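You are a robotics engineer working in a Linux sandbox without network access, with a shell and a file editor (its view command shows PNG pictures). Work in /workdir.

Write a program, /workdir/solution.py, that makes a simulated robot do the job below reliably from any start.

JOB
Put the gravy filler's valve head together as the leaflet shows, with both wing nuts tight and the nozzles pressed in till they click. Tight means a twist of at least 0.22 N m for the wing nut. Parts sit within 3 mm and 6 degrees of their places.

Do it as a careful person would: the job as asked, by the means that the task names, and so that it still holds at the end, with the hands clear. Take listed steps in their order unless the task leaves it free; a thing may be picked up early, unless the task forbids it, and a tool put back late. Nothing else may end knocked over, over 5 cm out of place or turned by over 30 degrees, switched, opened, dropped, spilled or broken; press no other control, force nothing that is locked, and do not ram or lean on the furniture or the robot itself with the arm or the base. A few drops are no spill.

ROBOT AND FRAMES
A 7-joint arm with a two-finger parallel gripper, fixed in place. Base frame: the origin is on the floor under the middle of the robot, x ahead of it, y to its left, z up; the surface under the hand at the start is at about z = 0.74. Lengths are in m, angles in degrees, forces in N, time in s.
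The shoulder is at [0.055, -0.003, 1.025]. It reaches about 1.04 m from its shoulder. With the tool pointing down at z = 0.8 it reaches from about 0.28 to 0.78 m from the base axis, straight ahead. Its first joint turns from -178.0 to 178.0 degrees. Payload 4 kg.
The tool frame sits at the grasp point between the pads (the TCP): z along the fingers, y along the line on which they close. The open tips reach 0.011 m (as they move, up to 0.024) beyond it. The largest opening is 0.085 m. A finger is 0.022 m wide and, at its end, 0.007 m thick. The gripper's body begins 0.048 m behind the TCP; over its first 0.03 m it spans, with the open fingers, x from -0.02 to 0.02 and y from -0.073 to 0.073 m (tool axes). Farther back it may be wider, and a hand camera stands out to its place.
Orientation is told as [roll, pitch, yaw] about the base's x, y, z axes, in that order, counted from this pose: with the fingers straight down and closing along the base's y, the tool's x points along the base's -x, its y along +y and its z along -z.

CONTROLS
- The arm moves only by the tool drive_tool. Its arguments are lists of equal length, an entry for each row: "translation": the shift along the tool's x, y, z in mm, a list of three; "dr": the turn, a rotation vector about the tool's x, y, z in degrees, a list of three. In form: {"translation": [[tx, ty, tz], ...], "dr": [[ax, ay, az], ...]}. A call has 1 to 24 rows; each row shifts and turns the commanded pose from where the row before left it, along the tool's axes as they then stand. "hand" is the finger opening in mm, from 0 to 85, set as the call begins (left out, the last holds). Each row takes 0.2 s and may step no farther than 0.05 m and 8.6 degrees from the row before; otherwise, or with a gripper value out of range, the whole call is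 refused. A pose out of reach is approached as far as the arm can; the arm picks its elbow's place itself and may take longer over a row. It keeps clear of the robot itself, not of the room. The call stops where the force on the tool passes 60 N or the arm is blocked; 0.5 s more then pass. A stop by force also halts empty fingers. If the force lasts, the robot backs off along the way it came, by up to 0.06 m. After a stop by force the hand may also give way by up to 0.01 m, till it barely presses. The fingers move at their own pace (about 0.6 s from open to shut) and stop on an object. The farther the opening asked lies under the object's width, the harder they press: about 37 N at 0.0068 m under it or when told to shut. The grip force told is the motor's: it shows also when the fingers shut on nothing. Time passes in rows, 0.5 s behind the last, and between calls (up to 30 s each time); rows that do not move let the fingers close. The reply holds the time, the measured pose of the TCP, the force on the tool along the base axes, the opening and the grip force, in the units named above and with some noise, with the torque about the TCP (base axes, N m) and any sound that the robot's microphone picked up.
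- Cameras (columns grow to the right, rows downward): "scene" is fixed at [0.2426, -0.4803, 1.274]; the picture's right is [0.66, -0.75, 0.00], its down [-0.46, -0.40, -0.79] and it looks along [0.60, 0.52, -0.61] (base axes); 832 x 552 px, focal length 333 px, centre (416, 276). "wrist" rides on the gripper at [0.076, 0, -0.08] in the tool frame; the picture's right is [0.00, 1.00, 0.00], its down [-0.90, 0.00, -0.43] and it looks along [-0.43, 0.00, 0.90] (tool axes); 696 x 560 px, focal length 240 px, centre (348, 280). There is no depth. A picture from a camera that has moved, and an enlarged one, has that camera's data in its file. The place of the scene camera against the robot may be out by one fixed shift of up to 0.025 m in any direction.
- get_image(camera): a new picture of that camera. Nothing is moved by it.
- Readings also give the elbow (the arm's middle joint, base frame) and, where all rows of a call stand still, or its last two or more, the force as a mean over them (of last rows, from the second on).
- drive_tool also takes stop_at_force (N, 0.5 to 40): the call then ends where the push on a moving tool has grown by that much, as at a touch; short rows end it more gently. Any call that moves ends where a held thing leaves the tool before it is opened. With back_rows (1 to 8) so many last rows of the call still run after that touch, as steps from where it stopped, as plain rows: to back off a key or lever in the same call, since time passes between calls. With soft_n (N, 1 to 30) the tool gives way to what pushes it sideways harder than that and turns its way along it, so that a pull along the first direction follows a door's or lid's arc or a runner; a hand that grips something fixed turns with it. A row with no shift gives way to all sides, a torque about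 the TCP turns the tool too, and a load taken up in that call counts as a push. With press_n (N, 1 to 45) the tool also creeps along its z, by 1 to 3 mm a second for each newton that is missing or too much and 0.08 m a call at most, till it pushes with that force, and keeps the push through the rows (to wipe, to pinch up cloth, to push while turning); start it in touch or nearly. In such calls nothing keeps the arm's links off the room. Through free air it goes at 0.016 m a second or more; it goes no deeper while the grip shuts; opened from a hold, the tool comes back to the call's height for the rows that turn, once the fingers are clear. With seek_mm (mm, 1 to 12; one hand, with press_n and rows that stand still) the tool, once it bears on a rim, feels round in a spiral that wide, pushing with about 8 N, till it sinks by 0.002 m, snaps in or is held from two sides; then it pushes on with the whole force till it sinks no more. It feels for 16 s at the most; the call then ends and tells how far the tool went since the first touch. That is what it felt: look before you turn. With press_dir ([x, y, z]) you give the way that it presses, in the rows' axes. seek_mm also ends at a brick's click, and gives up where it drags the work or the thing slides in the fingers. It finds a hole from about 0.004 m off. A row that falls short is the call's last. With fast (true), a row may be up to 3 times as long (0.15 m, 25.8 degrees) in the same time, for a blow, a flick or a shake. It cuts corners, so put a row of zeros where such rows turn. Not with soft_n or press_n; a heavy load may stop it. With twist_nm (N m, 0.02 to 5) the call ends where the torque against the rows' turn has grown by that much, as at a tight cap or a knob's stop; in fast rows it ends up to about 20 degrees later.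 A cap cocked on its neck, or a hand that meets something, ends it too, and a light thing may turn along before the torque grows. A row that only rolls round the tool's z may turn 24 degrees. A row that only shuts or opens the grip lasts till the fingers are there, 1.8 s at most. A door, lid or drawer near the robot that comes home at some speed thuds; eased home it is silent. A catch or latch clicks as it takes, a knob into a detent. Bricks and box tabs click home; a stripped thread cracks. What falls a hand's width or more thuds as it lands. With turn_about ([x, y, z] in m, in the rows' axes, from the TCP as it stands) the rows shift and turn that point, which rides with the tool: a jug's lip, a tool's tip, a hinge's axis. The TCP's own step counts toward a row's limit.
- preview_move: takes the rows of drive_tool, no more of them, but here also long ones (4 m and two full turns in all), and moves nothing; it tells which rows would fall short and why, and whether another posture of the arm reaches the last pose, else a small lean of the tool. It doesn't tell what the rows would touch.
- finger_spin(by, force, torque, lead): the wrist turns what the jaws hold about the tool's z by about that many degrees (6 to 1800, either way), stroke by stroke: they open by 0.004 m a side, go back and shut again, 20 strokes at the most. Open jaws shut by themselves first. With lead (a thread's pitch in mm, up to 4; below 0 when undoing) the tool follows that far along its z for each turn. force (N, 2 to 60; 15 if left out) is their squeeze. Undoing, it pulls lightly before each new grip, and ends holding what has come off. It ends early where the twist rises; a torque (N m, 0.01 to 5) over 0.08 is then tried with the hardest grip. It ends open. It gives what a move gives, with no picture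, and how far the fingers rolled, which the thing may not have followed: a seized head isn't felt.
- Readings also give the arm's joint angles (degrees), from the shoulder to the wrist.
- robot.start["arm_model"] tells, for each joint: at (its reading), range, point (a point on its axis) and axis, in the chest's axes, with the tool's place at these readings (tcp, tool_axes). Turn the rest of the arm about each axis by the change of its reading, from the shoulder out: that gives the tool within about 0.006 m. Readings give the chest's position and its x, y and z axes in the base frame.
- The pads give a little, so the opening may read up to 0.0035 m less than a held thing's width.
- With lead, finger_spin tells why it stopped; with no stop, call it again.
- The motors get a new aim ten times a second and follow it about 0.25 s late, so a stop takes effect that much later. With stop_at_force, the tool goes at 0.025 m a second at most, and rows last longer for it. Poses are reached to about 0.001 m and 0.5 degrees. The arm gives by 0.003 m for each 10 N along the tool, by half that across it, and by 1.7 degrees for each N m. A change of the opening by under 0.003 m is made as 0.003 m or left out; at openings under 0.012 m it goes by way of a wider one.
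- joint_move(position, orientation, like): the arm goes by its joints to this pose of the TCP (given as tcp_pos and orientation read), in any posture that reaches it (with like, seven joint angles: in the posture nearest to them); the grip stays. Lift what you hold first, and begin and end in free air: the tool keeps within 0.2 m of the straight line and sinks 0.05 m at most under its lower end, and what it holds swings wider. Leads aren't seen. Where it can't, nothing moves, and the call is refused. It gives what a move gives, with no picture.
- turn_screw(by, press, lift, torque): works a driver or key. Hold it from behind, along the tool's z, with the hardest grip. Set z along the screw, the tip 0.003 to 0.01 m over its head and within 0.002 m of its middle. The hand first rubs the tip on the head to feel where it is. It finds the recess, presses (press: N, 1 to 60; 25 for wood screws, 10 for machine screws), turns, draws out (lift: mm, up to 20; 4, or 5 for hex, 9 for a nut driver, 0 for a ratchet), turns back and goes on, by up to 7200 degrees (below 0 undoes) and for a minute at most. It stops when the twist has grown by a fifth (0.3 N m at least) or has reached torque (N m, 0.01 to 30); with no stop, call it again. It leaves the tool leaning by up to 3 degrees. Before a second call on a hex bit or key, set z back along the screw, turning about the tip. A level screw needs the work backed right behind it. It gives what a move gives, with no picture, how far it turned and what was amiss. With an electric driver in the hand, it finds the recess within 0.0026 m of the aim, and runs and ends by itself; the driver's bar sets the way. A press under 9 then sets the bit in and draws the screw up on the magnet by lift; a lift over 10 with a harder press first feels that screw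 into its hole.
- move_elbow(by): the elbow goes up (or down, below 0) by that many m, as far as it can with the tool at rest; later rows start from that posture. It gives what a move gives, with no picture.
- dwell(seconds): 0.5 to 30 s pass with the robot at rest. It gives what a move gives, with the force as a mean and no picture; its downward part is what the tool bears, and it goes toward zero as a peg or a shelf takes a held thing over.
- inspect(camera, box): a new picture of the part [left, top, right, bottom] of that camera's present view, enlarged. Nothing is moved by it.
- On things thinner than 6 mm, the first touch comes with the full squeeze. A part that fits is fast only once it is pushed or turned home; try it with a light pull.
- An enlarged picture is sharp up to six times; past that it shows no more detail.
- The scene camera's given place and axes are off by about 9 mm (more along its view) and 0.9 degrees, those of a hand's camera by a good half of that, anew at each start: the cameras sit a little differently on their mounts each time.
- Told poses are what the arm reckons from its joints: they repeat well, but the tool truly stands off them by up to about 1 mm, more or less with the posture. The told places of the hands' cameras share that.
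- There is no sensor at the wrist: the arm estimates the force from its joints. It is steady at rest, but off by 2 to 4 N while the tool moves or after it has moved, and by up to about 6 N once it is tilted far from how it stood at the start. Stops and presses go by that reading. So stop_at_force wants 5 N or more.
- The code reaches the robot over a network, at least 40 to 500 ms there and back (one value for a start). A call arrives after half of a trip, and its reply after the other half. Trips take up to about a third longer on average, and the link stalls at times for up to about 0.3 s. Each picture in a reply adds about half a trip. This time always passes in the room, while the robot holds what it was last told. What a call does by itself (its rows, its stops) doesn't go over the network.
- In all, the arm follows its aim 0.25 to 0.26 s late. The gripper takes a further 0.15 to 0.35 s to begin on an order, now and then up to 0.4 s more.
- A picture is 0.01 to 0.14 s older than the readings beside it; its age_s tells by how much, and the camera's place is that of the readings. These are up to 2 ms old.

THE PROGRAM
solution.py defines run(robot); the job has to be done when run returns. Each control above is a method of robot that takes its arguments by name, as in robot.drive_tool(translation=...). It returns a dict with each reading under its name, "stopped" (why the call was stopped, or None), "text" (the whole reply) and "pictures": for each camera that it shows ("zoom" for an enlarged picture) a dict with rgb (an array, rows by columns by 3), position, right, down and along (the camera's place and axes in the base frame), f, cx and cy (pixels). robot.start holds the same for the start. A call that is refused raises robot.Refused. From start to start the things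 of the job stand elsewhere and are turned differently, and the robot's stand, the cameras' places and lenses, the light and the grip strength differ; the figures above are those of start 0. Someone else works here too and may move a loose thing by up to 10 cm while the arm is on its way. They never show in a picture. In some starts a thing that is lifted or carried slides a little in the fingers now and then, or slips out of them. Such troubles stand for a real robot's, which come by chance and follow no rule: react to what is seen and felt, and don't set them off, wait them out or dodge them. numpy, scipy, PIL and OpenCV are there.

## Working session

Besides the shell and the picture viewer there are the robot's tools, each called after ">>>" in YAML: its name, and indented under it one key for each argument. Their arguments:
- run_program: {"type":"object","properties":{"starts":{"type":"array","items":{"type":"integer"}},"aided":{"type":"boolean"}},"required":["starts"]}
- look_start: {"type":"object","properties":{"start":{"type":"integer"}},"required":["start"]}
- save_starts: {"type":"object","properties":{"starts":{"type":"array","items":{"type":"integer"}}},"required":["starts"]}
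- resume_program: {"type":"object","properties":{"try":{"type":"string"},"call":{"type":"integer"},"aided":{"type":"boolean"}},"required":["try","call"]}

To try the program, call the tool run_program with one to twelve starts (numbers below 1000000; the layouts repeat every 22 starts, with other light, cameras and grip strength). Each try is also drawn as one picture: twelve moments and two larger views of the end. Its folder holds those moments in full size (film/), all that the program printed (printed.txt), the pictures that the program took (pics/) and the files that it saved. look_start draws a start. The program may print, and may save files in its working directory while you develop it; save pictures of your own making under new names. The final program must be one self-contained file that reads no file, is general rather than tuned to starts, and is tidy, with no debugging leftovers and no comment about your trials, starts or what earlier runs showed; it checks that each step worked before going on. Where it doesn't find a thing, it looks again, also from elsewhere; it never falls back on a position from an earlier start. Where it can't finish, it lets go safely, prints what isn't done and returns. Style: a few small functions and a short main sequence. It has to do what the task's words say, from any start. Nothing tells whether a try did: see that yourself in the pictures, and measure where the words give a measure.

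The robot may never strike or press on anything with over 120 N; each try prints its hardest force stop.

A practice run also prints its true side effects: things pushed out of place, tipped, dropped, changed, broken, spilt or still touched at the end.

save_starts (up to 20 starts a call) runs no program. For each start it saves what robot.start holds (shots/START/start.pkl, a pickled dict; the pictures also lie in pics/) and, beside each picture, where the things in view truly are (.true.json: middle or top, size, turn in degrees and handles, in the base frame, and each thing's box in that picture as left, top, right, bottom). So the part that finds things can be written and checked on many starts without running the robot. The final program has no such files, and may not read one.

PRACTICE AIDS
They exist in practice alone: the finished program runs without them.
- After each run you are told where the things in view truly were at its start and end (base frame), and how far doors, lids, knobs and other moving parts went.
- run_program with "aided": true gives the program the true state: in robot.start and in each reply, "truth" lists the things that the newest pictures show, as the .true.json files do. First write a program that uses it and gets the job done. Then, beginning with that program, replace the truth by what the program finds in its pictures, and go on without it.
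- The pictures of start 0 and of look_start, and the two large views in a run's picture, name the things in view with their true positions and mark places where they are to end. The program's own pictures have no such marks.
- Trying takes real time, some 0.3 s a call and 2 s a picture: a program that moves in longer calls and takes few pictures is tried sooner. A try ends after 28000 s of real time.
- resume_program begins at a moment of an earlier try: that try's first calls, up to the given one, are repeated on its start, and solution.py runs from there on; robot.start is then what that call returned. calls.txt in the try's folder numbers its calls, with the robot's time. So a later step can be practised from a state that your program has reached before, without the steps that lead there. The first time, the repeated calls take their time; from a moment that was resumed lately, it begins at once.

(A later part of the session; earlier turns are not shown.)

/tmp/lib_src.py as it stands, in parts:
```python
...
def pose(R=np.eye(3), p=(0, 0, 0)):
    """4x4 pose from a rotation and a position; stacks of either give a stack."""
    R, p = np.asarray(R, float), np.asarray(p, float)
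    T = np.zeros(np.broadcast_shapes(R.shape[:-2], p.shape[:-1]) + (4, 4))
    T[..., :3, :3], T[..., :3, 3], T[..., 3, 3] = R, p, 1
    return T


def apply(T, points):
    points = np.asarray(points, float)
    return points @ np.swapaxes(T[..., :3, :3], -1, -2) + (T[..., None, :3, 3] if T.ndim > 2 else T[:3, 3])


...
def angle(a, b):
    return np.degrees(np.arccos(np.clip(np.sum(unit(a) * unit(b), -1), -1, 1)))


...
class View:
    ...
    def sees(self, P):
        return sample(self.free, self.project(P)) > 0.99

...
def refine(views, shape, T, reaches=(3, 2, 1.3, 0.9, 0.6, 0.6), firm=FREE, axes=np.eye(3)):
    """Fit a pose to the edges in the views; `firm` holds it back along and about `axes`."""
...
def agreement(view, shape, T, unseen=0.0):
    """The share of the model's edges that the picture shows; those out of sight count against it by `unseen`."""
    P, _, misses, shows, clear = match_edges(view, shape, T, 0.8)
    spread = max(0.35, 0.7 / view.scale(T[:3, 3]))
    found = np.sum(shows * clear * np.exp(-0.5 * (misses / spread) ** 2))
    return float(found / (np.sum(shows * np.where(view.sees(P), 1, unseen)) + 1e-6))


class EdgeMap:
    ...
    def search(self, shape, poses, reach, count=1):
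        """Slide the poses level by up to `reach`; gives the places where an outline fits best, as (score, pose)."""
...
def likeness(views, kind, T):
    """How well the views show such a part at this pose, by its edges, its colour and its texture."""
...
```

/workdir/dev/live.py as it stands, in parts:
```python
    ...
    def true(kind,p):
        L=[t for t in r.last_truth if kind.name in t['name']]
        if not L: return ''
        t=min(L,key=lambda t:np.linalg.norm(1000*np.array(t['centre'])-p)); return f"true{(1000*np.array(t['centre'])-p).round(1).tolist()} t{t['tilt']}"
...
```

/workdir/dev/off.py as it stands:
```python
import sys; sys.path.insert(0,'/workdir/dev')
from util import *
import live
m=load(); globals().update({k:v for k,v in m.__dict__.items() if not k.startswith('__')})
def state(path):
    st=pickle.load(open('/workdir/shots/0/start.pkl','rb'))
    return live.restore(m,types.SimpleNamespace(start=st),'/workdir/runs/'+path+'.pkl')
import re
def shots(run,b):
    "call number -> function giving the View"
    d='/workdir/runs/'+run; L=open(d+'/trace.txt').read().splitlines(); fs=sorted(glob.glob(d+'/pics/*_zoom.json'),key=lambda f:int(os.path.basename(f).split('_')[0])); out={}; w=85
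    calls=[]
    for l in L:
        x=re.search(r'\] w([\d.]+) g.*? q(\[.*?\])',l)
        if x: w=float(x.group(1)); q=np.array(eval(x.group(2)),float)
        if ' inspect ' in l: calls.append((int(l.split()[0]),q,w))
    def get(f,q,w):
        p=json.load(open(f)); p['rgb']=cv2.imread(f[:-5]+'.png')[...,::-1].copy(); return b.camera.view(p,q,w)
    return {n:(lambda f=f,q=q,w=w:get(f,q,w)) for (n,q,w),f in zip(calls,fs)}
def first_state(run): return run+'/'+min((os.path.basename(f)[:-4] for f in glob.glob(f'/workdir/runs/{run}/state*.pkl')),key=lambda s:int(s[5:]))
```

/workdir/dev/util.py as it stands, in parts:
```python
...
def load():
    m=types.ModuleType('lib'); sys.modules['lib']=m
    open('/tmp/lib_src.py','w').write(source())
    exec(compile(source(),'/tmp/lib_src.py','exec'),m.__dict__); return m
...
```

```bash
cd /workdir/runs; python - <<'EOF'
import glob,re,collections,numpy as np
D=collections.defaultdict(list)
for f in sorted(glob.glob('/workdir/runs/024_*/log.txt')):
    L=open(f).read().splitlines()
    for i,l in enumerate(L):
        if 'FIND' in l: k=re.search(r'FIND ([a-z ]+) \[',l).group(1)
        x=re.search(r'first ([\d.]+) nominal ([\d.]+) best ([\d.]+)',l)
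        if x:
            D[k].append([float(v) for v in x.groups()])
            if k=='spring' or float(x.group(3))>float(x.group(2))+0.03 or float(x.group(1))<0.4: print(f[18:25],k,l.split()[0],x.groups(),L[i+1].split('agree')[1].split('true')[0][6:],'|',L[i+2][6:50])
for k,v in D.items():
    v=np.array(v); print(k,len(v),*(np.percentile(v[:,i],[0,10,50,100]).round(2) for i in range(3)))
EOF
```

```text
start26 spring c386 ('0.67', '0.61', '0.71') d [-5.1, -0.1, 7.9] pitch -25.8  | insert False [1.8, -2.8, 5.6] [0.3, -0.2, 10
start26 spring c428 ('0.67', '0.7', '0.78') d [0.2, 0.0, 0.1] pitch -24.5  | insert False [1.2, -3.3, 1.6] [0.0, -0.9, 2.
start26 spring c470 ('0.66', '0.56', '0.73') d [-5.0, -0.1, 8.1] pitch -13.7  | insert True [3.1, 2.1, -8.9] [-0.2, 1.3, 2.6
start26 spring c510 ('0.63', '0.6', '0.76') d [-4.8, -0.3, 4.1] pitch -26.2  | insert True [0.7, 20.6, -24.9] [-0.6, 0.1, 4
start26 spring c556 ('0.64', '0.6', '0.77') d [-0.4, -0.1, -0.3] pitch -13.0  | insert True [2.9, -0.6, -0.5] [-1.3, -0.6, 2
start26 spring c604 ('0.67', '0.7', '0.81') d [-0.1, -0.0, -0.1] pitch 13.3  | insert True [3.6, -0.5, -1.1] [-3.2, 4.2, 10
start31 spring c463 ('0.73', '0.67', '0.77') d [-5.1, -0.0, 7.9] pitch -13.7  | insert True [-2.6, -3.1, -9.3] [0.7, 0.9, 2.
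start31 spring c502 ('0.79', '0.73', '0.86') d [-4.8, -0.1, 4.0] pitch -12.9  | insert True [-1.6, -3.9, -6.7] [0.0, 1.2, 1.
start31 spring c553 ('0.68', '0.68', '0.81') d [4.5, -0.1, -4.3] pitch -26.6  | insert False [0.1, 3.2, 5.6] [-1.5, 1.2, 7.0
start31 spring c597 ('0.7', '0.61', '0.79') d [-5.3, 0.0, 3.8] pitch -25.3  | insert False [0.6, 0.7, 9.3] [-1.0, 2.9, 10.
start31 spring c642 ('0.65', '0.66', '0.77') d [-0.5, 0.1, 3.6] pitch -2.1  | insert True [0.0, -0.5, -2.8] [0.2, 1.2, -0.
start31 sight tube c671 ('0.64', '0.32', '0.37') d [-4.9, 0.1, -0.2] pitch -0.3  | insert True [0.2, 3.8, 1.3] [-1.8, 2.8, -0.1
start36 spring c385 ('0.62', '0.55', '0.69') d [0.1, 0.0, -3.9] pitch -26.7  | insert False [0.1, -0.2, 19.6] [-1.4, -0.8, 
start36 spring c426 ('0.67', '0.62', '0.74') d [-0.3, -0.1, -0.2] pitch -13.4  | insert True [-1.4, 4.4, -2.9] [-2.4, -4.5, 1
start36 spring c478 ('0.68', '0.7', '0.77') d [-5.1, -0.0, 7.9] pitch 26.9  | insert True [-0.1, 3.1, -5.5] [-1.2, -0.5, 4
start36 spring c526 ('0.65', '0.64', '0.77') d [0.3, 0.0, 0.2] pitch -12.9  | insert True [3.1, 3.1, -2.6] [-3.5, 0.6, 9.2
start36 sight tube c626 ('0.29', '0.34', '0.34') d [-1.1, -0.0, -0.6] pitch 0.3  | insert True [-0.3, 0.4, -0.3] [-3.7, -1.2, 5
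start42 poppet c338 ('0.69', '0.67', '0.72') d [-0.5, 0.1, 3.7] pitch 3.1  | insert True [-0.4, 0.3, -0.8] [0.5, -1.2, 1.
start42 spring c367 ('0.8', '0.8', '0.82') d [-0.1, 0.1, 0.0] pitch -12.5  | insert True [-0.3, 0.5, 0.5] [-0.3, -0.8, 3.
start42 spring c396 ('0.69', '0.65', '0.78') d [0.0, 0.2, -0.0] pitch -24.3  | insert False [0.4, -0.6, 16.0] [0.6, -1.4, 8
start42 spring c439 ('0.7', '0.65', '0.77') d [-4.9, -0.0, 4.1] pitch -16.2  | insert False [-0.5, -1.5, 9.5] [2.5, 0.1, 7.
start42 spring c481 ('0.67', '0.6', '0.78') d [-4.7, 0.1, 4.2] pitch -26.7  | insert False [-0.2, -0.3, 11.0] [2.0, -2.6, 
start42 spring c524 ('0.71', '0.6', '0.77') d [0.2, -0.0, 0.2] pitch -13.4  | insert True [0.1, -1.1, 1.3] [-0.3, -1.3, 1.
start42 spring c562 ('0.74', '0.73', '0.77') d [-4.7, 0.1, 4.2] pitch -13.5  | insert True [-0.3, -0.7, -0.0] [0.8, -0.2, 4
start42 sight tube c660 ('0.35', '0.26', '0.28') d [-0.6, 0.0, 3.4] pitch 1.0  | insert True [-0.1, 0.2, -0.3] [-0.1, -1.4, 1
start47 spring c339 ('0.6', '0.48', '0.64') d [-0.4, -0.2, -0.3] pitch -12.5  | insert True [-0.0, -0.7, 0.5] [-1.1, -2.0, 1
start47 spring c379 ('0.61', '0.52', '0.68') d [-4.8, -0.0, 4.2] pitch -25.7  | insert False [1.4, -3.2, 10.6] [1.1, -0.9, 8
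start47 spring c422 ('0.64', '0.54', '0.66') d [-5.0, -0.1, 4.0] pitch -16.1  | insert False [0.4, 0.1, 8.2] [1.2, -2.3, 7.5
start47 spring c465 ('0.66', '0.55', '0.65') d [-4.8, -0.1, 8.2] pitch -15.5  | insert True [1.5, -0.9, -9.4] [0.4, -1.6, 0.
start47 spring c513 ('0.65', '0.52', '0.67') d [-9.8, -0.1, 4.1] pitch -27.3  | insert True [4.0, 12.2, -18.1] [0.3, -0.7, 1
start47 spring c556 ('0.67', '0.62', '0.68') d [-4.8, 0.1, 8.1] pitch -2.1  | insert True [0.2, 0.9, 0.1] [0.1, -2.1, 3.2]
start47 sight tube c654 ('0.36', '0.23', '0.27') d [-4.9, 0.0, 7.9] pitch 11.0  | insert True [-0.1, -0.4, 0.1] [-1.0, -1.5, 4
start49 spring c384 ('0.57', '0.57', '0.67') d [-9.8, 0.1, 8.2] pitch -24.7  | insert True [1.1, 18.6, -32.3] [0.8, 0.2, 0.
start49 spring c429 ('0.63', '0.58', '0.71') d [-4.6, 0.0, 4.3] pitch -13.3  | insert True [-2.3, -1.9, -7.0] [1.6, 0.3, 0.
start49 spring c469 ('0.62', '0.58', '0.7')  [-9.6, 0.1, 4.4] pitch -27.2  | insert True [4.0, 6.5, -7.3] [0.7, -0.6, -1.
start49 spring c530 ('0.59', '0.51', '0.71') d [-4.9, 0.0, 4.1] pitch -14.5  | insert True [-1.9, -2.7, -6.0] [-0.3, 1.3, 0
start49 spring c579 ('0.67', '0.58', '0.65') d [-4.7, 0.1, 0.2] pitch -26.7  | insert True [-1.5, 1.5, -0.5] [0.5, 0.1, -0.
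start49 spring c730 ('0.74', '0.66', '0.82') d [-5.0, 0.0, 8.0] pitch 15.6  | insert True [0.1, 0.2, -2.2] [-0.2, -1.0, 1.
start50 spring c388 ('0.71', '0.67', '0.76') d [0.1, -0.0, 0.0] pitch -13.2  | insert True [0.4, -0.6, 1.2] [0.2, 0.5, 2.6]
start50 spring c417 ('0.67', '0.6', '0.78') d [-0.1, -0.1, -4.1] pitch -24.1  | insert False [0.7, -0.7, 19.9] [-0.7, 0.9, 1
start50 spring c458 ('0.6', '0.61', '0.77') d [-5.2, 0.0, 7.9] pitch -12.6  | insert True [-1.5, -3.3, -9.6] [-0.1, 1.1, 0
start50 spring c506 ('0.77', '0.73', '0.75') d [-0.2, -0.2, -0.1] pitch -10.1  | insert True [-0.3, 0.0, 0.3] [0.8, 1.9, 3.0]
start54 spring c378 ('0.83', '0.84', '0.84') d [-0.3, -0.0, -0.2] pitch -2.7  | insert True [0.1, 0.1, -0.7] [-0.4, 0.4, 1.5
start54 spring c407 ('0.75', '0.68', '0.79') d [0.2, 0.1, 0.1] pitch -24.8  | insert False [-3.4, 6.9, 12.3] [-0.9, 0.8, 7
start54 spring c450 ('0.66', '0.64', '0.76') d [-5.1, 0.0, 4.0] pitch -24.8  | insert False [-0.6, -3.0, 9.8] [0.5, 2.0, 5.
start54 spring c494 ('0.72', '0.71', '0.76') d [-5.0, -0.0, 4.1] pitch -12.9  | insert True [0.3, -0.2, 0.3] [-1.7, 0.9, 2.1
start54 spring c533 ('0.69', '0.64', '0.79') d [-0.3, 0.2, -4.2] pitch -26.8  | insert False [0.2, -1.1, 20.2] [-0.1, -0.1, 
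start54 spring c574 ('0.67', '0.62', '0.8')  [-4.6, 0.1, 4.3] pitch -13.8  | insert True [0.5, -0.4, -1.1] [-0.7, -0.4, -
start54 sight tube c672 ('0.38', '0.31', '0.31') d [1.0, 0.3, 0.8] pitch -0.1  | insert True [-0.3, -0.9, -1.2] [1.5, -0.2, 1
start55 valve seat c197 ('0.2', '0.15', '0.83') d [6.5, 0.3, 0.9] pitch 1.8  | insert True [-1.2, 1.0, 0.2] [1.1, 0.3, 0.5]
start55 spring c380 ('0.62', '0.62', '0.78') d [0.3, 0.2, -3.7] pitch -24.8  | insert False [-0.3, -0.9, 20.0] [-0.5, -0.6,
start55 spring c422 ('0.68', '0.54', '0.75') d [-4.8, 0.2, 4.2] pitch -27.0  | insert False [0.4, -0.6, 10.4] [-0.3, -1.8, 
start55 spring c465 ('0.73', '0.64', '0.75') d [-4.8, 0.2, 0.2] pitch -27.5  | insert True [-4.7, 8.4, -2.5] [-0.4, -1.2, -
start55 spring c514 ('0.69', '0.61', '0.75') d [-0.0, 0.2, -0.0] pitch -13.9  | insert False [-1.0, -0.3, 1.6] [-1.3, -0.8, 
start55 spring c556 ('0.72', '0.64', '0.79') d [0.1, -0.1, 0.1] pitch -13.3  | insert True [0.2, -4.2, -1.1] [3.0, 0.2, 6.6
start55 spring c586 ('0.7', '0.65', '0.74') d [-0.2, 0.1, -0.1] pitch -12.8  | insert True [0.9, -3.8, -1.2] [2.1, 1.5, 6.2
start55 spring c665 ('0.65', '0.65', '0.79') d [0.0, 0.2, 0.0] pitch -14.2  | insert True [1.8, 3.2, -1.7] [-5.6, -0.3, 9.
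start57 poppet c258 ('0.6', '0.23', '0.27') d [-4.8, 0.1, 0.1] pitch -14.2  | insert True [1.2, 0.0, -0.4] [-0.3, 0.0, 5.2
start57 spring c481 ('0.77', '0.55', '0.68') d [-0.4, 0.2, 3.7] pitch 0.6  | insert True [0.9, 0.3, -1.1] [-2.2, 1.0, 1.5
start57 spring c511 ('0.63', '0.6', '0.77') d [-9.7, 0.1, 4.2] pitch -28.6  | insert True [-0.6, 0.3, -1.6] [-1.5, 1.0, 1.
start57 spring c540 ('0.59', '0.55', '0.74') d [-4.9, 0.0, 4.1] pitch -26.5  | insert True [-0.0, 0.6, -0.4] [-0.2, 1.0, 3.
start57 spring c579 ('0.67', '0.66', '0.78') d [-4.7, 0.0, 8.2] pitch 12.3  | insert True [-3.3, -3.5, -11.6] [-2.0, 1.7, 
start57 spring c715 ('0.68', '0.67', '0.8')  [4.9, 0.1, -4.0] pitch 23.8  | insert False [0.9, 0.8, 19.9] [-1.3, 1.4, 2.
start57 spring c756 ('0.69', '0.59', '0.71') d [-5.1, 0.1, 3.9] pitch -26.4  | insert True [-5.7, 15.1, -20.8] [-3.7, 2.1, 
start57 spring c795 ('0.65', '0.59', '0.74') d [-4.9, -0.0, 4.1] pitch -26.7  | insert False [3.9, -1.9, 8.7] [-4.3, 1.2, 8.
start57 spring c838 ('0.63', '0.58', '0.71') d [-4.7, 0.1, 0.1] pitch -24.7  | insert False [1.2, 0.5, 13.2] [-2.6, -1.3, 1
start57 spring c882 ('0.7', '0.65', '0.76') d [-5.2, 0.1, -0.1] pitch -27.5  | insert True [-4.9, 10.0, -15.8] [-0.5, 1.7, 
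start57 spring c930 ('0.68', '0.65', '0.74') d [-5.0, 0.2, 7.9] pitch -14.4  | insert False [1.2, 4.7, 2.6] [-4.9, 0.4, 6.4
start57 spring c974 ('0.62', '0.58', '0.74') d [0.2, 0.1, -3.9] pitch -12.7  | insert True [1.0, -2.8, 1.4] [-1.1, 1.8, 7.0
start59 spring c347 ('0.71', '0.63', '0.74') d [0.4, -0.2, -3.7] pitch -25.4  | insert False [0.1, -0.2, 19.4] [-1.0, 0.1, -
start59 spring c403 ('0.56', '0.53', '0.74') d [4.4, -0.0, -4.4] pitch -25.5  | insert False [0.6, -1.0, 21.6] [0.5, 0.5, 1.
start59 spring c445 ('0.64', '0.63', '0.75') d [-5.3, -0.2, 7.8] pitch -12.1  | insert True [-1.5, -1.4, -9.0] [-1.0, 0.0, 1
start59 spring c485 ('0.61', '0.63', '0.75') d [-4.8, -0.2, 8.1] pitch -1.9  | insert True [-1.2, 1.4, -7.4] [-1.0, -0.9, 1
start59 spring c552 ('0.59', '0.56', '0.72') d [-4.8, -0.3, 4.1] pitch -26.7  | insert True [-4.0, 15.0, -17.4] [0.0, 0.2, 3
start59 spring c601 ('0.63', '0.63', '0.77') d [0.3, -0.2, 0.2] pitch -14.7  | insert True [1.5, -2.5, 1.4] [-1.1, 0.3, 2.0
start59 sight tube c641 ('0.39', '0.32', '0.32') d [0.0, -0.6, 0.2] pitch 0.5  | insert True [-0.0, -0.6, -0.7] [2.3, -3.5, 7
start60 spring c341 ('0.75', '0.65', '0.76') d [-5.2, 0.1, 3.8] pitch -26.2  | insert True [-0.5, 21.1, -26.1] [0.7, -0.5, 
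start60 spring c412 ('0.62', '0.63', '0.63') d [-0.0, 0.2, 0.0] pitch 0.2  | insert True [0.2, -0.1, 1.0] [-1.0, 3.1, 3.3
start60 spring c447 ('0.77', '0.67', '0.79') d [-0.3, 0.1, -0.1] pitch -12.7  | insert True [0.5, -0.4, 1.5] [-1.4, -3.0, 5.
start60 spring c504 ('0.73', '0.75', '0.75') d [-0.0, 0.3, 0.1] pitch -3.5  | insert True [-0.5, -0.2, 0.0] [-0.8, 0.2, 4.
valve seat 36 [0.2  0.79 0.85 0.93] [0.15 0.6  0.76 0.87] [0.39 0.61 0.76 0.87]
poppet 36 [0.57 0.62 0.72 0.84] [0.23 0.44 0.64 0.8 ] [0.27 0.44 0.65 0.8 ]
spring 71 [0.56 0.61 0.67 0.83] [0.48 0.55 0.63 0.84] [0.63 0.68 0.76 0.86]
sight tube 35 [0.29 0.38 0.48 0.64] [0.23 0.31 0.39 0.61] [0.27 0.31 0.39 0.61]
cover 20 [0.58 0.59 0.66 0.71] [0.61 0.61 0.68 0.72] [0.61 0.61 0.68 0.72]
wing nut 20 [0.55 0.63 0.84 0.9 ] [0.52 0.63 0.79 0.87] [0.52 0.63 0.79 0.87]
nozzle 31 [0.63 0.67 0.77 0.85] [0.56 0.64 0.74 0.81] [0.56 0.64 0.74 0.81]
```

```bash
cd /workdir/runs; python - <<'EOF'
import glob,re,collections,numpy as np
D=collections.defaultdict(list)
for f in sorted(glob.glob('/workdir/runs/02[034]_*/log.txt')):
    L=open(f).read().splitlines()
    for i,l in enumerate(L):
        if 'FIND' in l: k=re.search(r'FIND ([a-z ]+) \[',l).group(1)
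        x=re.search(r'placed (\w+) agree ([\d.]+) (\[.*?\]) (?:true(\[.*?\]) t(\d+))?',l)
        if x:
            tr=eval(x.group(4)) if x.group(4) else None
            ok=tr is not None and np.linalg.norm(tr)<3
            if x.group(1)=='False' or (not ok and tr and np.linalg.norm(tr)<50) or (ok and int(x.group(5))%175>5): print(f[14:25],k,l[:110],'|',L[i-1].split()[1])
EOF
```

```text
020_start10 spring c314  placed True agree 0.46 [0.2, 0.0, 0.0] true[3.0, 0.6, -0.0] t0 | insert
024_start26 spring c518  placed False agree 0.23 [0.2, 0.3, -0.0] true[1.2, 31.7, -22.3] t0 | insert
024_start26 spring c564  placed True agree 0.58 [0.2, 0.0, -0.0] true[3.2, -1.3, -0.3] t0 | insert
024_start26 spring c567  placed True agree 0.56 [-0.0, -0.0, 0.0] true[3.2, -1.3, -0.3] t0 | PROBE
024_start26 spring c576  placed True agree 0.56 [0.0, -0.2, 0.0] true[3.2, -1.3, -0.3] t0 | relook
024_start26 nozzle c1261  placed True agree 0.46 [0.2, -0.7, -0.0] true[1.2, -0.3, -3.7] t2 | insert
024_start26 nozzle c1280  placed True agree 0.57 [0.6, -0.0, -0.0] true[1.2, -0.3, -3.7] t2 | take
024_start26 nozzle c1361  placed True agree 0.53 [0.9, 0.1, -0.1] true[1.2, -0.3, -3.7] t2 | placed
024_start36 spring c534  placed True agree 0.51 [0.2, 0.1, -0.0] true[3.3, 1.4, -0.3] t0 | insert
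024_start47 spring c521  placed True agree 0.26 [-0.1, -0.0, 0.0] true[4.3, 23.9, -21.7] t0 | insert
024_start47 spring c524  placed False agree 0.11 [-0.2, 0.1, 0.0] true[4.3, 23.9, -21.7] t0 | placed
024_start47 sight tube c661  placed False agree 0.25 [-0.3, -0.5, 0.1] true[-0.7, -1.1, -0.6] t180 | insert
024_start49 spring c392  placed False agree 0.21 [0.1, -0.1, 0.0] true[1.0, 35.5, -22.1] t0 | insert
024_start49 spring c477  placed True agree 0.3 [-0.0, 0.2, -0.0] true[7.1, 34.5, -22.1] t0 | insert
024_start49 spring c480  placed False agree 0.05 [-0.1, 0.2, 0.0] true[7.1, 34.5, -22.1] t0 | PROBE
024_start49 spring c489  placed False agree 0.05 [-0.1, 0.2, 0.0] true[7.1, 34.5, -22.1] t0 | relook
024_start49 spring c590  placed False agree 0.07 [0.2, -0.1, -0.0] true[-0.8, 57.5, -0.1] t0 | placed
024_start49 nozzle c1327  placed False agree 0.17 [0.1, 0.1, -0.0] true[-94.0, -61.5, -107.5] t90 | insert
024_start49 nozzle c1532  placed True agree 0.29 [0.3, 0.2, -0.0] true[3.2, 0.5, 1.5] t4 | insert
024_start55 spring c473  placed True agree 0.26 [0.1, -0.1, 0.0] true[-7.9, 35.1, -21.1] t0 | insert
024_start55 spring c476  placed False agree 0.09 [0.2, 0.1, -0.0] true[-7.9, 35.1, -21.1] t0 | placed
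024_start57 valve seat c153  placed True agree 0.73 [-0.1, -0.6, 0.0] true[3.1, 0.8, -2.9] t0 | insert
024_start57 valve seat c183  placed True agree 0.72 [0.1, -0.4, 0.0] true[3.1, 0.8, -2.9] t0 | insert
024_start57 valve seat c186  placed True agree 0.79 [-0.1, -0.1, 0.0] true[3.1, 0.8, -2.9] t0 | PROBE
024_start57 valve seat c221  placed True agree 0.78 [0.2, -0.5, 0.0] true[3.1, -0.2, -2.9] t0 | insert
024_start57 poppet c265  placed True agree 0.7 [0.2, 0.3, -0.0] true[3.1, 1.8, -2.9] t0 | insert
024_start57 poppet c309  placed True agree 0.7 [1.0, -0.1, -0.0] true[4.1, 0.8, -2.9] t0 | insert
024_start57 poppet c312  placed True agree 0.62 [0.8, 0.1, -0.0] true[4.1, 0.8, -2.9] t0 | PROBE
024_start57 poppet c459  placed True agree 0.74 [0.6, -0.9, 0.1] true[3.1, -0.2, -2.9] t0 | insert
024_start57 spring c488  placed True agree 0.66 [0.1, -0.1, 0.0] true[4.1, 1.8, -2.5] t0 | insert
024_start57 spring c518  placed False agree 0.14 [-0.0, 0.1, 0.0] true[-22.9, 30.8, -28.5] t90 | insert
024_start57 spring c547  placed False agree 0.19 [-0.5, -0.3, 0.0] true[-22.9, 86.8, -28.5] t90 | insert
024_start57 spring c587  placed True agree 0.63 [-0.2, -0.2, 0.0] true[2.1, 1.8, -2.5] t0 | insert
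024_start57 spring c590  placed True agree 0.61 [-0.2, 0.2, 0.0] true[2.1, 1.8, -2.5] t0 | PROBE
024_start57 spring c599  placed True agree 0.54 [0.1, 0.1, -0.0] true[2.1, 1.8, -2.5] t0 | relook
024_start57 spring c602  placed True agree 0.52 [-0.2, 0.0, 0.0] true[5.1, 1.8, -2.5] t0 | placed
024_start57 spring c605  placed True agree 0.71 [0.4, 0.0, -0.0] true[3.1, 0.8, -2.9] t0 | placed
024_start57 spring c728  placed True agree 0.57 [-0.1, 0.2, -0.0] true[2.1, 1.8, -2.5] t0 | set
024_start57 spring c731  placed True agree 0.54 [0.0, 0.1, -0.0] true[5.1, 1.8, -2.5] t0 | placed
024_start57 spring c734  placed True agree 0.64 [0.5, 0.1, -0.0] true[3.1, 0.8, -2.9] t0 | placed
024_start57 spring c764  placed False agree 0.18 [-0.0, -0.1, 0.0] true[-5.9, 22.8, -24.5] t0 | insert
024_start57 spring c767  placed True agree 0.6 [-0.1, 0.2, 0.0] true[2.1, 1.8, -2.5] t0 | placed
024_start57 spring c770  placed True agree 0.52 [-0.1, 0.1, -0.0] true[5.1, 1.8, -2.5] t0 | placed
024_start57 spring c773  placed True agree 0.68 [0.4, 0.5, -0.0] true[3.1, 0.8, -2.9] t0 | placed
024_start57 spring c810  placed True agree 0.61 [-0.2, 0.4, 0.0] true[2.1, 1.8, -2.5] t0 | set
024_start57 spring c813  placed True agree 0.58 [0.1, 0.1, -0.0] true[5.1, 1.8, -2.5] t0 | placed
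024_start57 spring c816  placed True agree 0.68 [1.1, 0.3, -0.1] true[4.1, 0.8, -2.9] t0 | placed
024_start57 spring c853  placed True agree 0.64 [-0.1, 0.4, 0.0] true[2.1, 1.8, -2.5] t0 | set
024_start57 spring c856  placed True agree 0.53 [-0.1, 0.0, -0.0] true[5.1, 1.8, -2.5] t0 | placed
024_start57 spring c859  placed True agree 0.65 [1.1, -0.6, -0.1] true[4.1, -0.2, -2.9] t0 | placed
024_start57 spring c890  placed False agree 0.18 [0.3, -0.3, 0.0] true[-9.9, 31.8, -24.5] t0 | insert
024_start57 spring c893  placed True agree 0.56 [0.0, 0.2, -0.0] true[2.1, 1.8, -2.5] t0 | placed
024_start57 spring c896  placed True agree 0.54 [-0.2, 0.1, 0.0] true[5.1, 1.8, -2.5] t0 | placed
024_start57 spring c899  placed True agree 0.64 [0.7, -0.6, -0.0] true[3.1, -0.2, -2.9] t0 | placed
024_start57 spring c945  placed True agree 0.65 [-0.2, 0.4, 0.0] true[2.1, 1.8, -2.5] t0 | set
024_start57 spring c948  placed True agree 0.55 [-0.0, 0.1, -0.0] true[5.1, 1.8, -2.5] t0 | placed
024_start57 spring c951  placed True agree 0.64 [1.1, 0.4, -0.1] true[4.1, 0.8, -2.9] t0 | placed
024_start57 spring c982  placed True agree 0.65 [0.3, -0.1, 0.0] true[3.1, 0.8, -2.5] t0 | insert
024_start57 sight tube c1022  placed True agree 0.48 [-0.5, -0.1, -0.1] true[2.1, 0.8, -2.4] t0 | insert
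024_start57 sight tube c1051  placed True agree 0.42 [-0.2, -0.8, 0.0] true[2.1, -0.2, -2.4] t0 | insert
024_start57 sight tube c1054  placed True agree 0.37 [-0.5, -0.6, -0.0] true[2.1, -0.2, -2.4] t0 | PROBE
024_start57 sight tube c1089  placed True agree 0.48 [-0.8, -0.2, -0.2] true[2.1, 0.8, -2.4] t0 | insert
024_start57 cover c1127  placed True agree 0.57 [0.2, -0.7, -0.5] true[2.1, 0.8, -2.9] t0 | insert
024_start57 cover c1130  placed True agree 0.62 [-0.2, -0.2, -0.5] true[2.1, 0.8, -2.9] t0 | PROBE
024_start57 wing nut c1160  placed False agree 0.24 [0.2, 0.1, 0.0] true[3.0, 0.8, -2.9] t0 | insert
024_start57 wing nut c1359  placed True agree 0.72 [0.7, -0.1, 0.1] true[3.2, 0.8, -2.9] t0 | insert
024_start57 wing nut c1362  placed True agree 0.77 [0.5, 0.6, -0.1] true[3.2, 0.8, -2.9] t0 | PROBE
024_start57 nozzle c1721  placed False agree 0.19 [-0.1, 0.0, 0.0] true[-158.9, -292.2, -110.9] t90 | PROBE
024_start57 nozzle c1757  placed False agree 0.2 [0.0, 0.1, 0.0] true[-10.9, 31.8, -9.9] t109 | insert
024_start59 spring c493  placed True agree 0.53 [0.1, 0.1, -0.0] true[1.3, -3.4, -0.8] t0 | insert
024_start59 spring c496  placed True agree 0.58 [0.0, -0.0, -0.0] true[1.3, -3.4, -0.8] t0 | PROBE
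024_start59 spring c505  placed True agree 0.56 [0.1, 0.0, -0.0] true[1.3, -3.4, -0.8] t0 | relook
024_start59 spring c560  placed True agree 0.27 [0.1, -0.6, 0.0] true[-5.8, 23.6, -22.8] t0 | insert
024_start59 spring c563  placed False agree 0.13 [-0.4, 0.1, 0.0] true[-5.8, 23.6, -22.8] t0 | placed
024_start59 spring c566  placed True agree 0.54 [0.0, -0.0, -0.0] true[1.3, -3.4, -0.8] t0 | placed
024_start59 spring c615  placed True agree 0.52 [0.1, 0.0, -0.0] true[1.3, -3.4, -0.8] t0 | placed
024_start60 spring c349  placed False agree 0.23 [-0.0, -0.2, 0.0] true[-0.2, 37.0, -21.9] t0 | insert
024_start60 nozzle c1244  placed False agree 0.23 [-0.1, -0.1, -0.0] true[-2.3, -1.0, 1.7] t7 | insert
```

```bash
cd /workdir/runs; python - <<'EOF'
import glob,re,collections,numpy as np
for f in sorted(glob.glob('/workdir/runs/02[34]_*/trace.txt')):
    L=open(f).read().splitlines(); out=[]
    for i,l in enumerate(L):
        if "'press_n': 30" in l or "'press_n': 38" in l or "'press_n': 45" in l:
            g=lambda l:(round(eval(re.search(r' p(\[.*?\])',l).group(1))[2]-740-46,1),eval(re.search(r' F(\[.*?\])',l).group(1))[2])
            out.append(f"{g(L[i-1])}>{g(l)}{'C' if 'snap' in l or 'click' in l else ''}")
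    print(f[14:25],*out)
EOF
sed -n '1254,1258p;1345,1349p' 024_start26/trace.txt | cut -c1-330; sed -n '1320,1325p' 024_start49/trace.txt | cut -c1-330; grep -B8 "c1327" 024_start49/log.txt | cut -c1-200
```

```text
023_start26
023_start29 (118.9, 1.1)>(113.2, 30.3)C (120.1, 1.6)>(113.0, 29.5)C (119.0, 0.7)>(113.2, 30.2)C
023_start30 (118.3, -1.3)>(112.7, 30.5)C (118.2, -1.9)>(112.7, 30.6)C (118.0, 0.5)>(112.8, 30.2)C
023_start31 (117.8, -1.1)>(112.6, 29.8)C (118.3, -1.7)>(112.6, 29.3)C (118.3, -1.7)>(113.0, 30.4)C
023_start34 (120.5, 2.2)>(112.7, 29.2)C (118.6, 1.0)>(112.9, 30.1)C (119.6, -0.1)>(112.8, 30.5)C
023_start36
023_start39 (119.8, -1.1)>(117.5, 29.6) (117.1, -0.1)>(114.6, 38.5) (119.8, -1.2)>(113.2, 30.9)C (118.9, -0.7)>(116.9, 30.3) (114.3, 3.6)>(112.8, 37.6)
023_start42
023_start44 (119.9, 1.4)>(112.6, 29.7)C (117.6, 0.4)>(112.7, 31.0)C (119.6, 0.0)>(113.1, 29.7)C
023_start46 (118.2, 1.7)>(112.8, 29.5)C (119.9, 0.7)>(113.0, 29.2)C (118.2, 2.3)>(113.0, 28.9)C
024_start26 (116.4, 4.5)>(111.9, 30.7)C (119.0, 1.5)>(111.7, 28.8)C (116.6, 2.9)>(111.7, 29.1)C
024_start31 (117.6, 1.2)>(112.9, 30.1)C (117.4, -0.7)>(112.6, 29.9)C (118.1, -0.4)>(112.7, 30.2)C
024_start36 (118.6, 2.2)>(112.8, 30.1)C (119.5, 2.5)>(112.6, 30.0)C (118.4, 2.7)>(112.4, 29.4)C
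024_start42 (120.1, -0.5)>(112.8, 29.4)C (118.4, -0.2)>(112.6, 29.9)C (119.5, 0.1)>(112.7, 29.5)C
024_start47
024_start49 (117.9, -0.1)>(112.5, 29.4)C (119.7, -0.3)>(112.3, 29.6)C (120.4, 2.1)>(116.3, 28.9) (116.6, 7.0)>(113.4, 38.1)C
024_start50 (119.5, 1.6)>(112.7, 31.6)C (118.8, 0.5)>(112.7, 29.6)C (118.3, 1.4)>(112.7, 29.0)C
024_start54 (118.4, 0.5)>(112.1, 30.9)C (119.5, -0.3)>(112.7, 29.6)C (119.9, -0.1)>(112.6, 29.4)C
024_start55 (118.6, -0.3)>(112.4, 28.8)C (119.0, -1.0)>(116.8, 29.7) (116.3, 0.3)>(112.9, 37.8)C (119.3, 0.8)>(112.3, 30.2)C
024_start57
024_start59
024_start60
1254 w3359 t2432 drive_tool {'translation': 9, 'stop_at_force': 12} p[549.0, 91.7, 876.7] o[-0.1, 52.6, -90.1] F[0.1, -0.4, 3.0] M[-0.42, 0.12, 0.45] w24.5 g31.7 q[-53, 79, -81, 91, 28, 56, 74] 
1255 w3365 t2435 drive_tool {'translation': 8, 'stop_at_force': 6} p[549.2, 91.1, 870.2] o[-0.1, 52.6, -90.1] F[0.4, -1.0, 3.6] M[-0.45, 0.16, 0.49] w24.5 g31.4 q[-53, 80, -80, 91, 29, 56, 75] stopped in row 8: the force on the tool changed by as much as was asked; the commanded pose now lies on the row's line, as far along as t
1256 w3442 t2452 drive_tool {'translation': 1, 'press_n': 10, 'seek_mm': 4, 'press_dir': [-0.79, 0.0, 0.61]} p[550.0, 89.2, 864.4] o[0.0, 53.0, -89.7] F[1.4, -3.1, 11.1] M[-0.42, 0.2, 0.65] w24.5 g31.2 q[-53, 80, -79, 90, 28, 56, 77] the tool went since the first touch: [0.0001, 0.0, -0.0031]
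1257 w3450 t2453 drive_tool {'translation': 1} p[550.0, 89.2, 864.4] o[0.0, 53.0, -89.6] F[1.5, -3.2, 11.5] M[-0.44, 0.2, 0.69] w24.5 g31.3 q[-53, 80, -79, 90, 28, 56, 77] 
1258 w3460 t2455 drive_tool {'translation': 1, 'hand': 37.0} p[550.0, 89.1, 864.4] o[0.0, 53.0, -89.6] F[1.9, -0.8, 3.3] M[-0.46, 0.19, 0.71] w37.6 g0.1 q[-53, 80, -79, 90, 28, 56, 77] 
1345 w3651 t2610 drive_tool {'translation': 9, 'stop_at_force': 12} p[552.7, -20.2, 879.1] o[0.0, -45.6, 105.1] F[0.5, -1.7, 4.6] M[-0.47, -0.15, 0.21] w24.5 g30.9 q[-40, 59, -36, 70, -9, 81, -59] 
1346 w3659 t2613 drive_tool {'translation': 7, 'stop_at_force': 6} p[552.2, -21.1, 873.8] o[0.1, -45.6, 105.1] F[0.8, -2.1, 5.3] M[-0.4, -0.06, 0.21] w24.5 g31.6 q[-40, 60, -36, 70, -9, 80, -59] stopped in row 7: the force on the tool changed by as much as was asked; the commanded pose now lies on the row's line, as far along as
1347 w3702 t2623 drive_tool {'translation': 1, 'press_n': 10, 'seek_mm': 4, 'press_dir': [0.71, -0.0, 0.7]} p[553.6, -21.8, 867.8] o[-2.3, -46.6, 108.3] F[0.8, -1.3, 6.3] M[-0.57, -0.09, 0.29] w24.5 g31.7 q[-40, 61, -36, 69, -9, 81, -56] the tool went since the first touch: [0.0013, -0.0006, -0.006] | stopped in row 1: it sank a
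1348 w3705 t2624 drive_tool {'translation': 1} p[553.6, -21.8, 867.8] o[-2.3, -46.6, 108.3] F[1.0, -0.8, 5.7] M[-0.57, -0.1, 0.31] w24.5 g31.3 q[-40, 61, -36, 69, -9, 81, -56] 
1349 w3709 t2625 drive_tool {'translation': 1, 'hand': 37.0} p[553.6, -21.7, 867.8] o[-2.3, -46.6, 108.3] F[0.5, -1.0, 5.4] M[-0.59, -0.08, 0.32] w37.6 g0.1 q[-40, 61, -36, 69, -9, 81, -56] 
1320 w3508 t2732 drive_tool {'translation': 2} p[548.2, -132.8, 918.9] o[-0.1, -30.0, -89.9] F[0.4, 1.0, 0.7] M[0.1, -0.09, -0.22] w25.2 g25.3 q[-34, 56, -72, 91, 75, 97, 42] 
1321 w3514 t2736 drive_tool {'translation': 9, 'stop_at_force': 12} p[549.0, -132.6, 877.9] o[-0.2, -30.7, -90.0] F[0.1, 0.5, 1.6] M[0.25, -0.16, -0.09] w25.2 g25.3 q[-33, 59, -69, 93, 78, 94, 38] 
1322 w3519 t2739 drive_tool {'translation': 7, 'stop_at_force': 6} p[550.2, -132.0, 869.8] o[0.1, -30.7, -90.1] F[0.9, 0.3, 4.2] M[0.23, -0.31, -0.06] w25.2 g25.6 q[-33, 60, -69, 93, 79, 94, 37] 
1323 w3521 t2740 drive_tool {'translation': 1} p[550.2, -132.0, 869.8] o[0.1, -30.7, -90.1] F[0.9, 0.4, 4.4] M[0.21, -0.33, -0.05] w25.2 g25.1 q[-33, 60, -69, 93, 79, 94, 37] 
1324 w3525 t2741 drive_tool {'translation': 1, 'hand': 37.0} p[549.1, -132.8, 868.5] o[0.0, -30.7, -90.1] F[0.0, -0.2, 2.7] M[0.33, -0.08, -0.17] w36.8 g0.1 q[-33, 61, -69, 94, 79, 94, 37] 
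1325 w3527 t2743 drive_tool {'translation': 4} p[549.4, -132.5, 918.7] o[0.1, -30.6, -90.1] F[0.6, 0.9, -0.2] M[-0.04, -0.03, -0.24] w36.8 g0.0 q[-34, 56, -72, 91, 76, 98, 42] heard: thud
c1287  gauge 0.99 at [549.8, -95.4, 114.2] yaw 72 true[0.2, 1.4, -1.7] t0 true[1.1, 1.5, -0.5] t0
c1297  gauge 0.98 at [549.5, -307.3, 114.3] yaw 61 true[0.5, 1.3, -1.8] t0 true[1.1, 1.5, -0.5] t0
c1303 FIND nozzle [802.0, -441.0, 753.0] t 90 s 0.74 true[0.9, 1.0, -1.0] t90 3s
c1303  plan w 25 tilts 60 30 open 37 37 cost 2.7 0.25 to [549.0, -146.0, 860.0] 0 1s
c1311  take True agree 0.62 moved [0.15, 0.22, -0.01] w 25.2
c1320    scores first 0.65 nominal 0.64 best 0.64
c1320  hand True agree 0.64 d [-0.8, -0.1, -0.6] pitch 1.5 true [-7.6, 17.7, -31.3]
c1322  insert True [1.2, 0.5, 0.3] [0.9, 0.3, 4.2] 
c1327  placed False agree 0.17 [0.1, 0.1, -0.0] true[-94.0, -61.5, -107.5] t90
```

```bash
cd /workdir && cat > dev/mkplaced.py <<'EOF'
from off import *
R=pickle.load(open('/workdir/dev/recal.pkl','rb')); K={k.name:k for k in (*SMALL_PARTS,COVERS)}
def recal(run):
    b=state(first_state(run)); r=[v for k,v in R.items() if k.split('_')[1]==run.split('_')[1]][0]
    b.old=b.body.T; b.camera.error,b.arm.offsets,b.body.T,b.table=r['error'],r['offsets'],r['body'],r['body'][2,3]; return b
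def events(run):
    "(kind, place x, tag, [calls], ok)"
    L=open(f'/workdir/runs/{run}/log.txt').read().splitlines(); b=recal(run); S=shots(run,b); ks=sorted(S); out=[]
    for i,l in enumerate(L):
        c=int(l.split()[0][1:]); last=lambda n:[k for k in ks if k<=c][-n:]
        if 'FIND' in l: k=re.search(r'FIND ([a-z ]+) \[',l).group(1)
        x=re.search(r' to (\[.*?\])',l)
        if x: u=apply(inv(b.old),eval(x.group(1)))[0]; u=min((*POCKETS,*STUDS),key=lambda v:abs(v-u))
        x=re.search(r'placed (\w+) agree ([\d.]+) (\[.*?\]) ?(?:true(\[.*?\]) t(\d+))?',l)
        if x and L[i-1].split()[1] in ('insert','PROBE'):
            tr=np.linalg.norm(eval(x.group(4))) if x.group(4) else None
            ok=tr<7 if tr is not None and (tr<45 or k!='nozzle') else float(x.group(2))>0.285
            out.append((k,u,'letgo' if L[i-1].split()[1]=='insert' else 'top',last(1),ok))
        if 'relook' in l: out.append((k,u,'stereo',last(2),out[-1][4]))
    return b,S,out
H={s.kind:s.height for s in LEAFLET_STEPS}; H[NOZZLES]=120
NEXT={SEATS:POPPETS,POPPETS:SPRINGS,SPRINGS:TUBES}
def cases(runs):
    for run in runs:
        b,S,ev=events(run); filled=collections.defaultdict(set)
        for k,u,tag,calls,ok in ev:
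            kind=K[k]; views=[S[c]() for c in calls]; at=lambda kind,u:b.body.T@pose(p=(u,0,H[kind]))
            if ok: filled[kind].add(u)
            yield run,calls,kind,tag,views,at(kind,u),ok
            if ok and kind in NEXT: yield run,calls,NEXT[kind],tag,views,at(NEXT[kind],u),False
            if tag=='stereo' and kind is not COVERS:
                for w in set(STUDS if kind is NUTS else POCKETS)-filled[kind]-{u}:
                    if all(v.sees(at(kind,w)[None,:3,3])[0] for v in views): yield run,calls,kind,tag,views,at(kind,w),False
RUNS=[os.path.basename(d) for d in sorted(glob.glob('/workdir/runs/024_*'))]
if __name__=='__main__':
    D=collections.defaultdict(list)
    for run,calls,kind,tag,views,T,ok in cases(RUNS):
        seen=refine(views,kind.shape,T,(2,1.3,0.9,0.6),(1,1,5,300,300,100))
        a=np.mean([agreement(v,kind.shape,seen) for v in views]); l=likeness(views,kind,seen)
        D[kind.name,tag,bool(ok)].append((a,l,gap(seen,T),angle(seen[:3,2],Z),run[9:],calls[-1]))
    for key in sorted(D):
        v=np.array([x[:4] for x in D[key]]); w=(min if key[2] else max)(D[key],key=first)
        print(f'{str(key):36s}',len(v),*(np.percentile(v[:,i],[0,10,50,90,100]).round(2) for i in range(2)),v[:,2].max().round(1),v[:,3].max().round(1),w[4:])
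EOF
cd dev && OMP_NUM_THREADS=1 python mkplaced.py
```

```text
('cover', 'letgo', True)             10 [0.62 0.63 0.68 0.72 0.74] [0.6  0.63 0.68 0.72 0.74] 1.1 1.0 ('42', 705)
('cover', 'top', True)               10 [0.61 0.62 0.66 0.72 0.74] [0.6  0.62 0.66 0.72 0.74] 0.8 1.4 ('49', 876)
('nozzle', 'letgo', False)           3 [0.18 0.19 0.22 0.26 0.27] [0.   0.   0.   0.03 0.04] 0.7 1.3 ('57', 1718)
('nozzle', 'letgo', True)            28 [0.26 0.41 0.5  0.74 0.76] [0.26 0.41 0.5  0.74 0.76] 1.2 1.8 ('60', 1244)
('nozzle', 'stereo', False)          11 [0.15 0.15 0.22 0.24 0.24] [0.   0.   0.   0.   0.03] 0.4 1.3 ('26', 1322)
('nozzle', 'stereo', True)           9 [0.41 0.44 0.5  0.58 0.59] [0.41 0.44 0.5  0.58 0.59] 1.3 2.3 ('55', 1320)
('nozzle', 'top', False)             1 [0.19 0.19 0.19 0.19 0.19] [0.03 0.03 0.03 0.03 0.03] 0.4 0.8 ('57', 1721)
('nozzle', 'top', True)              9 [0.44 0.47 0.63 0.75 0.76] [0.44 0.47 0.63 0.75 0.76] 1.1 3.0 ('50', 1150)
('poppet', 'letgo', False)           36 [0.13 0.15 0.16 0.22 0.25] [0.02 0.02 0.03 0.04 0.06] 0.9 1.1 ('55', 166)
('poppet', 'letgo', True)            36 [0.59 0.67 0.78 0.85 0.92] [0.59 0.67 0.78 0.85 0.92] 1.3 1.0 ('47', 317)
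('poppet', 'stereo', False)          24 [0.15 0.15 0.18 0.2  0.21] [0.03 0.04 0.05 0.07 0.07] 0.7 1.3 ('57', 192)
('poppet', 'stereo', True)           12 [0.61 0.63 0.71 0.75 0.82] [0.61 0.63 0.71 0.75 0.82] 1.3 0.5 ('47', 288)
('poppet', 'top', False)             12 [0.18 0.18 0.21 0.22 0.24] [0.02 0.02 0.02 0.03 0.04] 0.2 1.0 ('57', 186)
('poppet', 'top', True)              12 [0.59 0.61 0.72 0.82 0.83] [0.59 0.61 0.72 0.82 0.83] 1.1 0.7 ('47', 282)
('sight tube', 'letgo', False)       36 [0.21 0.24 0.29 0.32 0.35] [0.05 0.08 0.15 0.21 0.26] 0.7 2.2 ('57', 488)
('sight tube', 'letgo', True)        35 [0.26 0.44 0.54 0.64 0.7 ] [0.05 0.14 0.24 0.34 0.39] 1.5 1.4 ('47', 661)
('sight tube', 'stereo', False)      24 [0.2  0.22 0.23 0.25 0.26] [0.03 0.05 0.07 0.11 0.13] 0.5 1.1 ('31', 519)
('sight tube', 'stereo', True)       12 [0.42 0.43 0.47 0.57 0.61] [0.2  0.21 0.22 0.28 0.29] 1.3 1.4 ('49', 806)
('sight tube', 'top', False)         12 [0.21 0.21 0.24 0.26 0.27] [0.04 0.06 0.09 0.13 0.14] 0.6 1.1 ('54', 504)
('sight tube', 'top', True)          12 [0.39 0.4  0.53 0.63 0.66] [0.16 0.19 0.24 0.31 0.36] 1.6 0.9 ('47', 626)
('spring', 'letgo', False)           48 [0.05 0.05 0.1  0.3  0.35] [0.   0.   0.   0.   0.03] 0.5 2.1 ('54', 284)
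('spring', 'letgo', True)            36 [0.41 0.52 0.65 0.78 0.84] [0.24 0.52 0.65 0.78 0.84] 0.8 2.1 ('60', 419)
('spring', 'stereo', False)          26 [0.11 0.12 0.15 0.17 0.19] [0. 0. 0. 0. 0.] 1.0 2.3 ('31', 411)
('spring', 'stereo', True)           12 [0.48 0.49 0.51 0.64 0.67] [0.48 0.49 0.51 0.64 0.67] 0.5 1.8 ('50', 475)
('spring', 'top', False)             13 [0.07 0.07 0.1  0.12 0.14] [0. 0. 0. 0. 0.] 0.3 1.3 ('31', 405)
('spring', 'top', True)              12 [0.49 0.53 0.57 0.62 0.79] [0.49 0.53 0.57 0.62 0.79] 0.7 1.6 ('50', 469)
('valve seat', 'letgo', True)        36 [0.65 0.68 0.76 0.81 0.86] [0.65 0.68 0.76 0.81 0.86] 0.9 0.9 ('49', 220)
('valve seat', 'stereo', False)      12 [0.27 0.32 0.33 0.36 0.36] [0. 0. 0. 0. 0.] 0.9 2.8 ('31', 213)
('valve seat', 'stereo', True)       12 [0.67 0.68 0.72 0.78 0.8 ] [0.67 0.68 0.72 0.78 0.8 ] 0.6 0.8 ('50', 198)
('valve seat', 'top', True)          12 [0.71 0.77 0.81 0.85 0.86] [0.71 0.77 0.81 0.85 0.86] 0.6 1.3 ('49', 185)
('wing nut', 'letgo', True)          20 [0.41 0.43 0.46 0.55 0.6 ] [0.41 0.43 0.46 0.55 0.6 ] 0.5 0.9 ('50', 704)
('wing nut', 'stereo', True)         10 [0.44 0.44 0.47 0.48 0.49] [0.44 0.44 0.47 0.48 0.49] 0.5 1.0 ('49', 988)
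('wing nut', 'top', True)            10 [0.46 0.47 0.52 0.53 0.54] [0.46 0.47 0.52 0.53 0.54] 0.5 0.7 ('55', 904)
```

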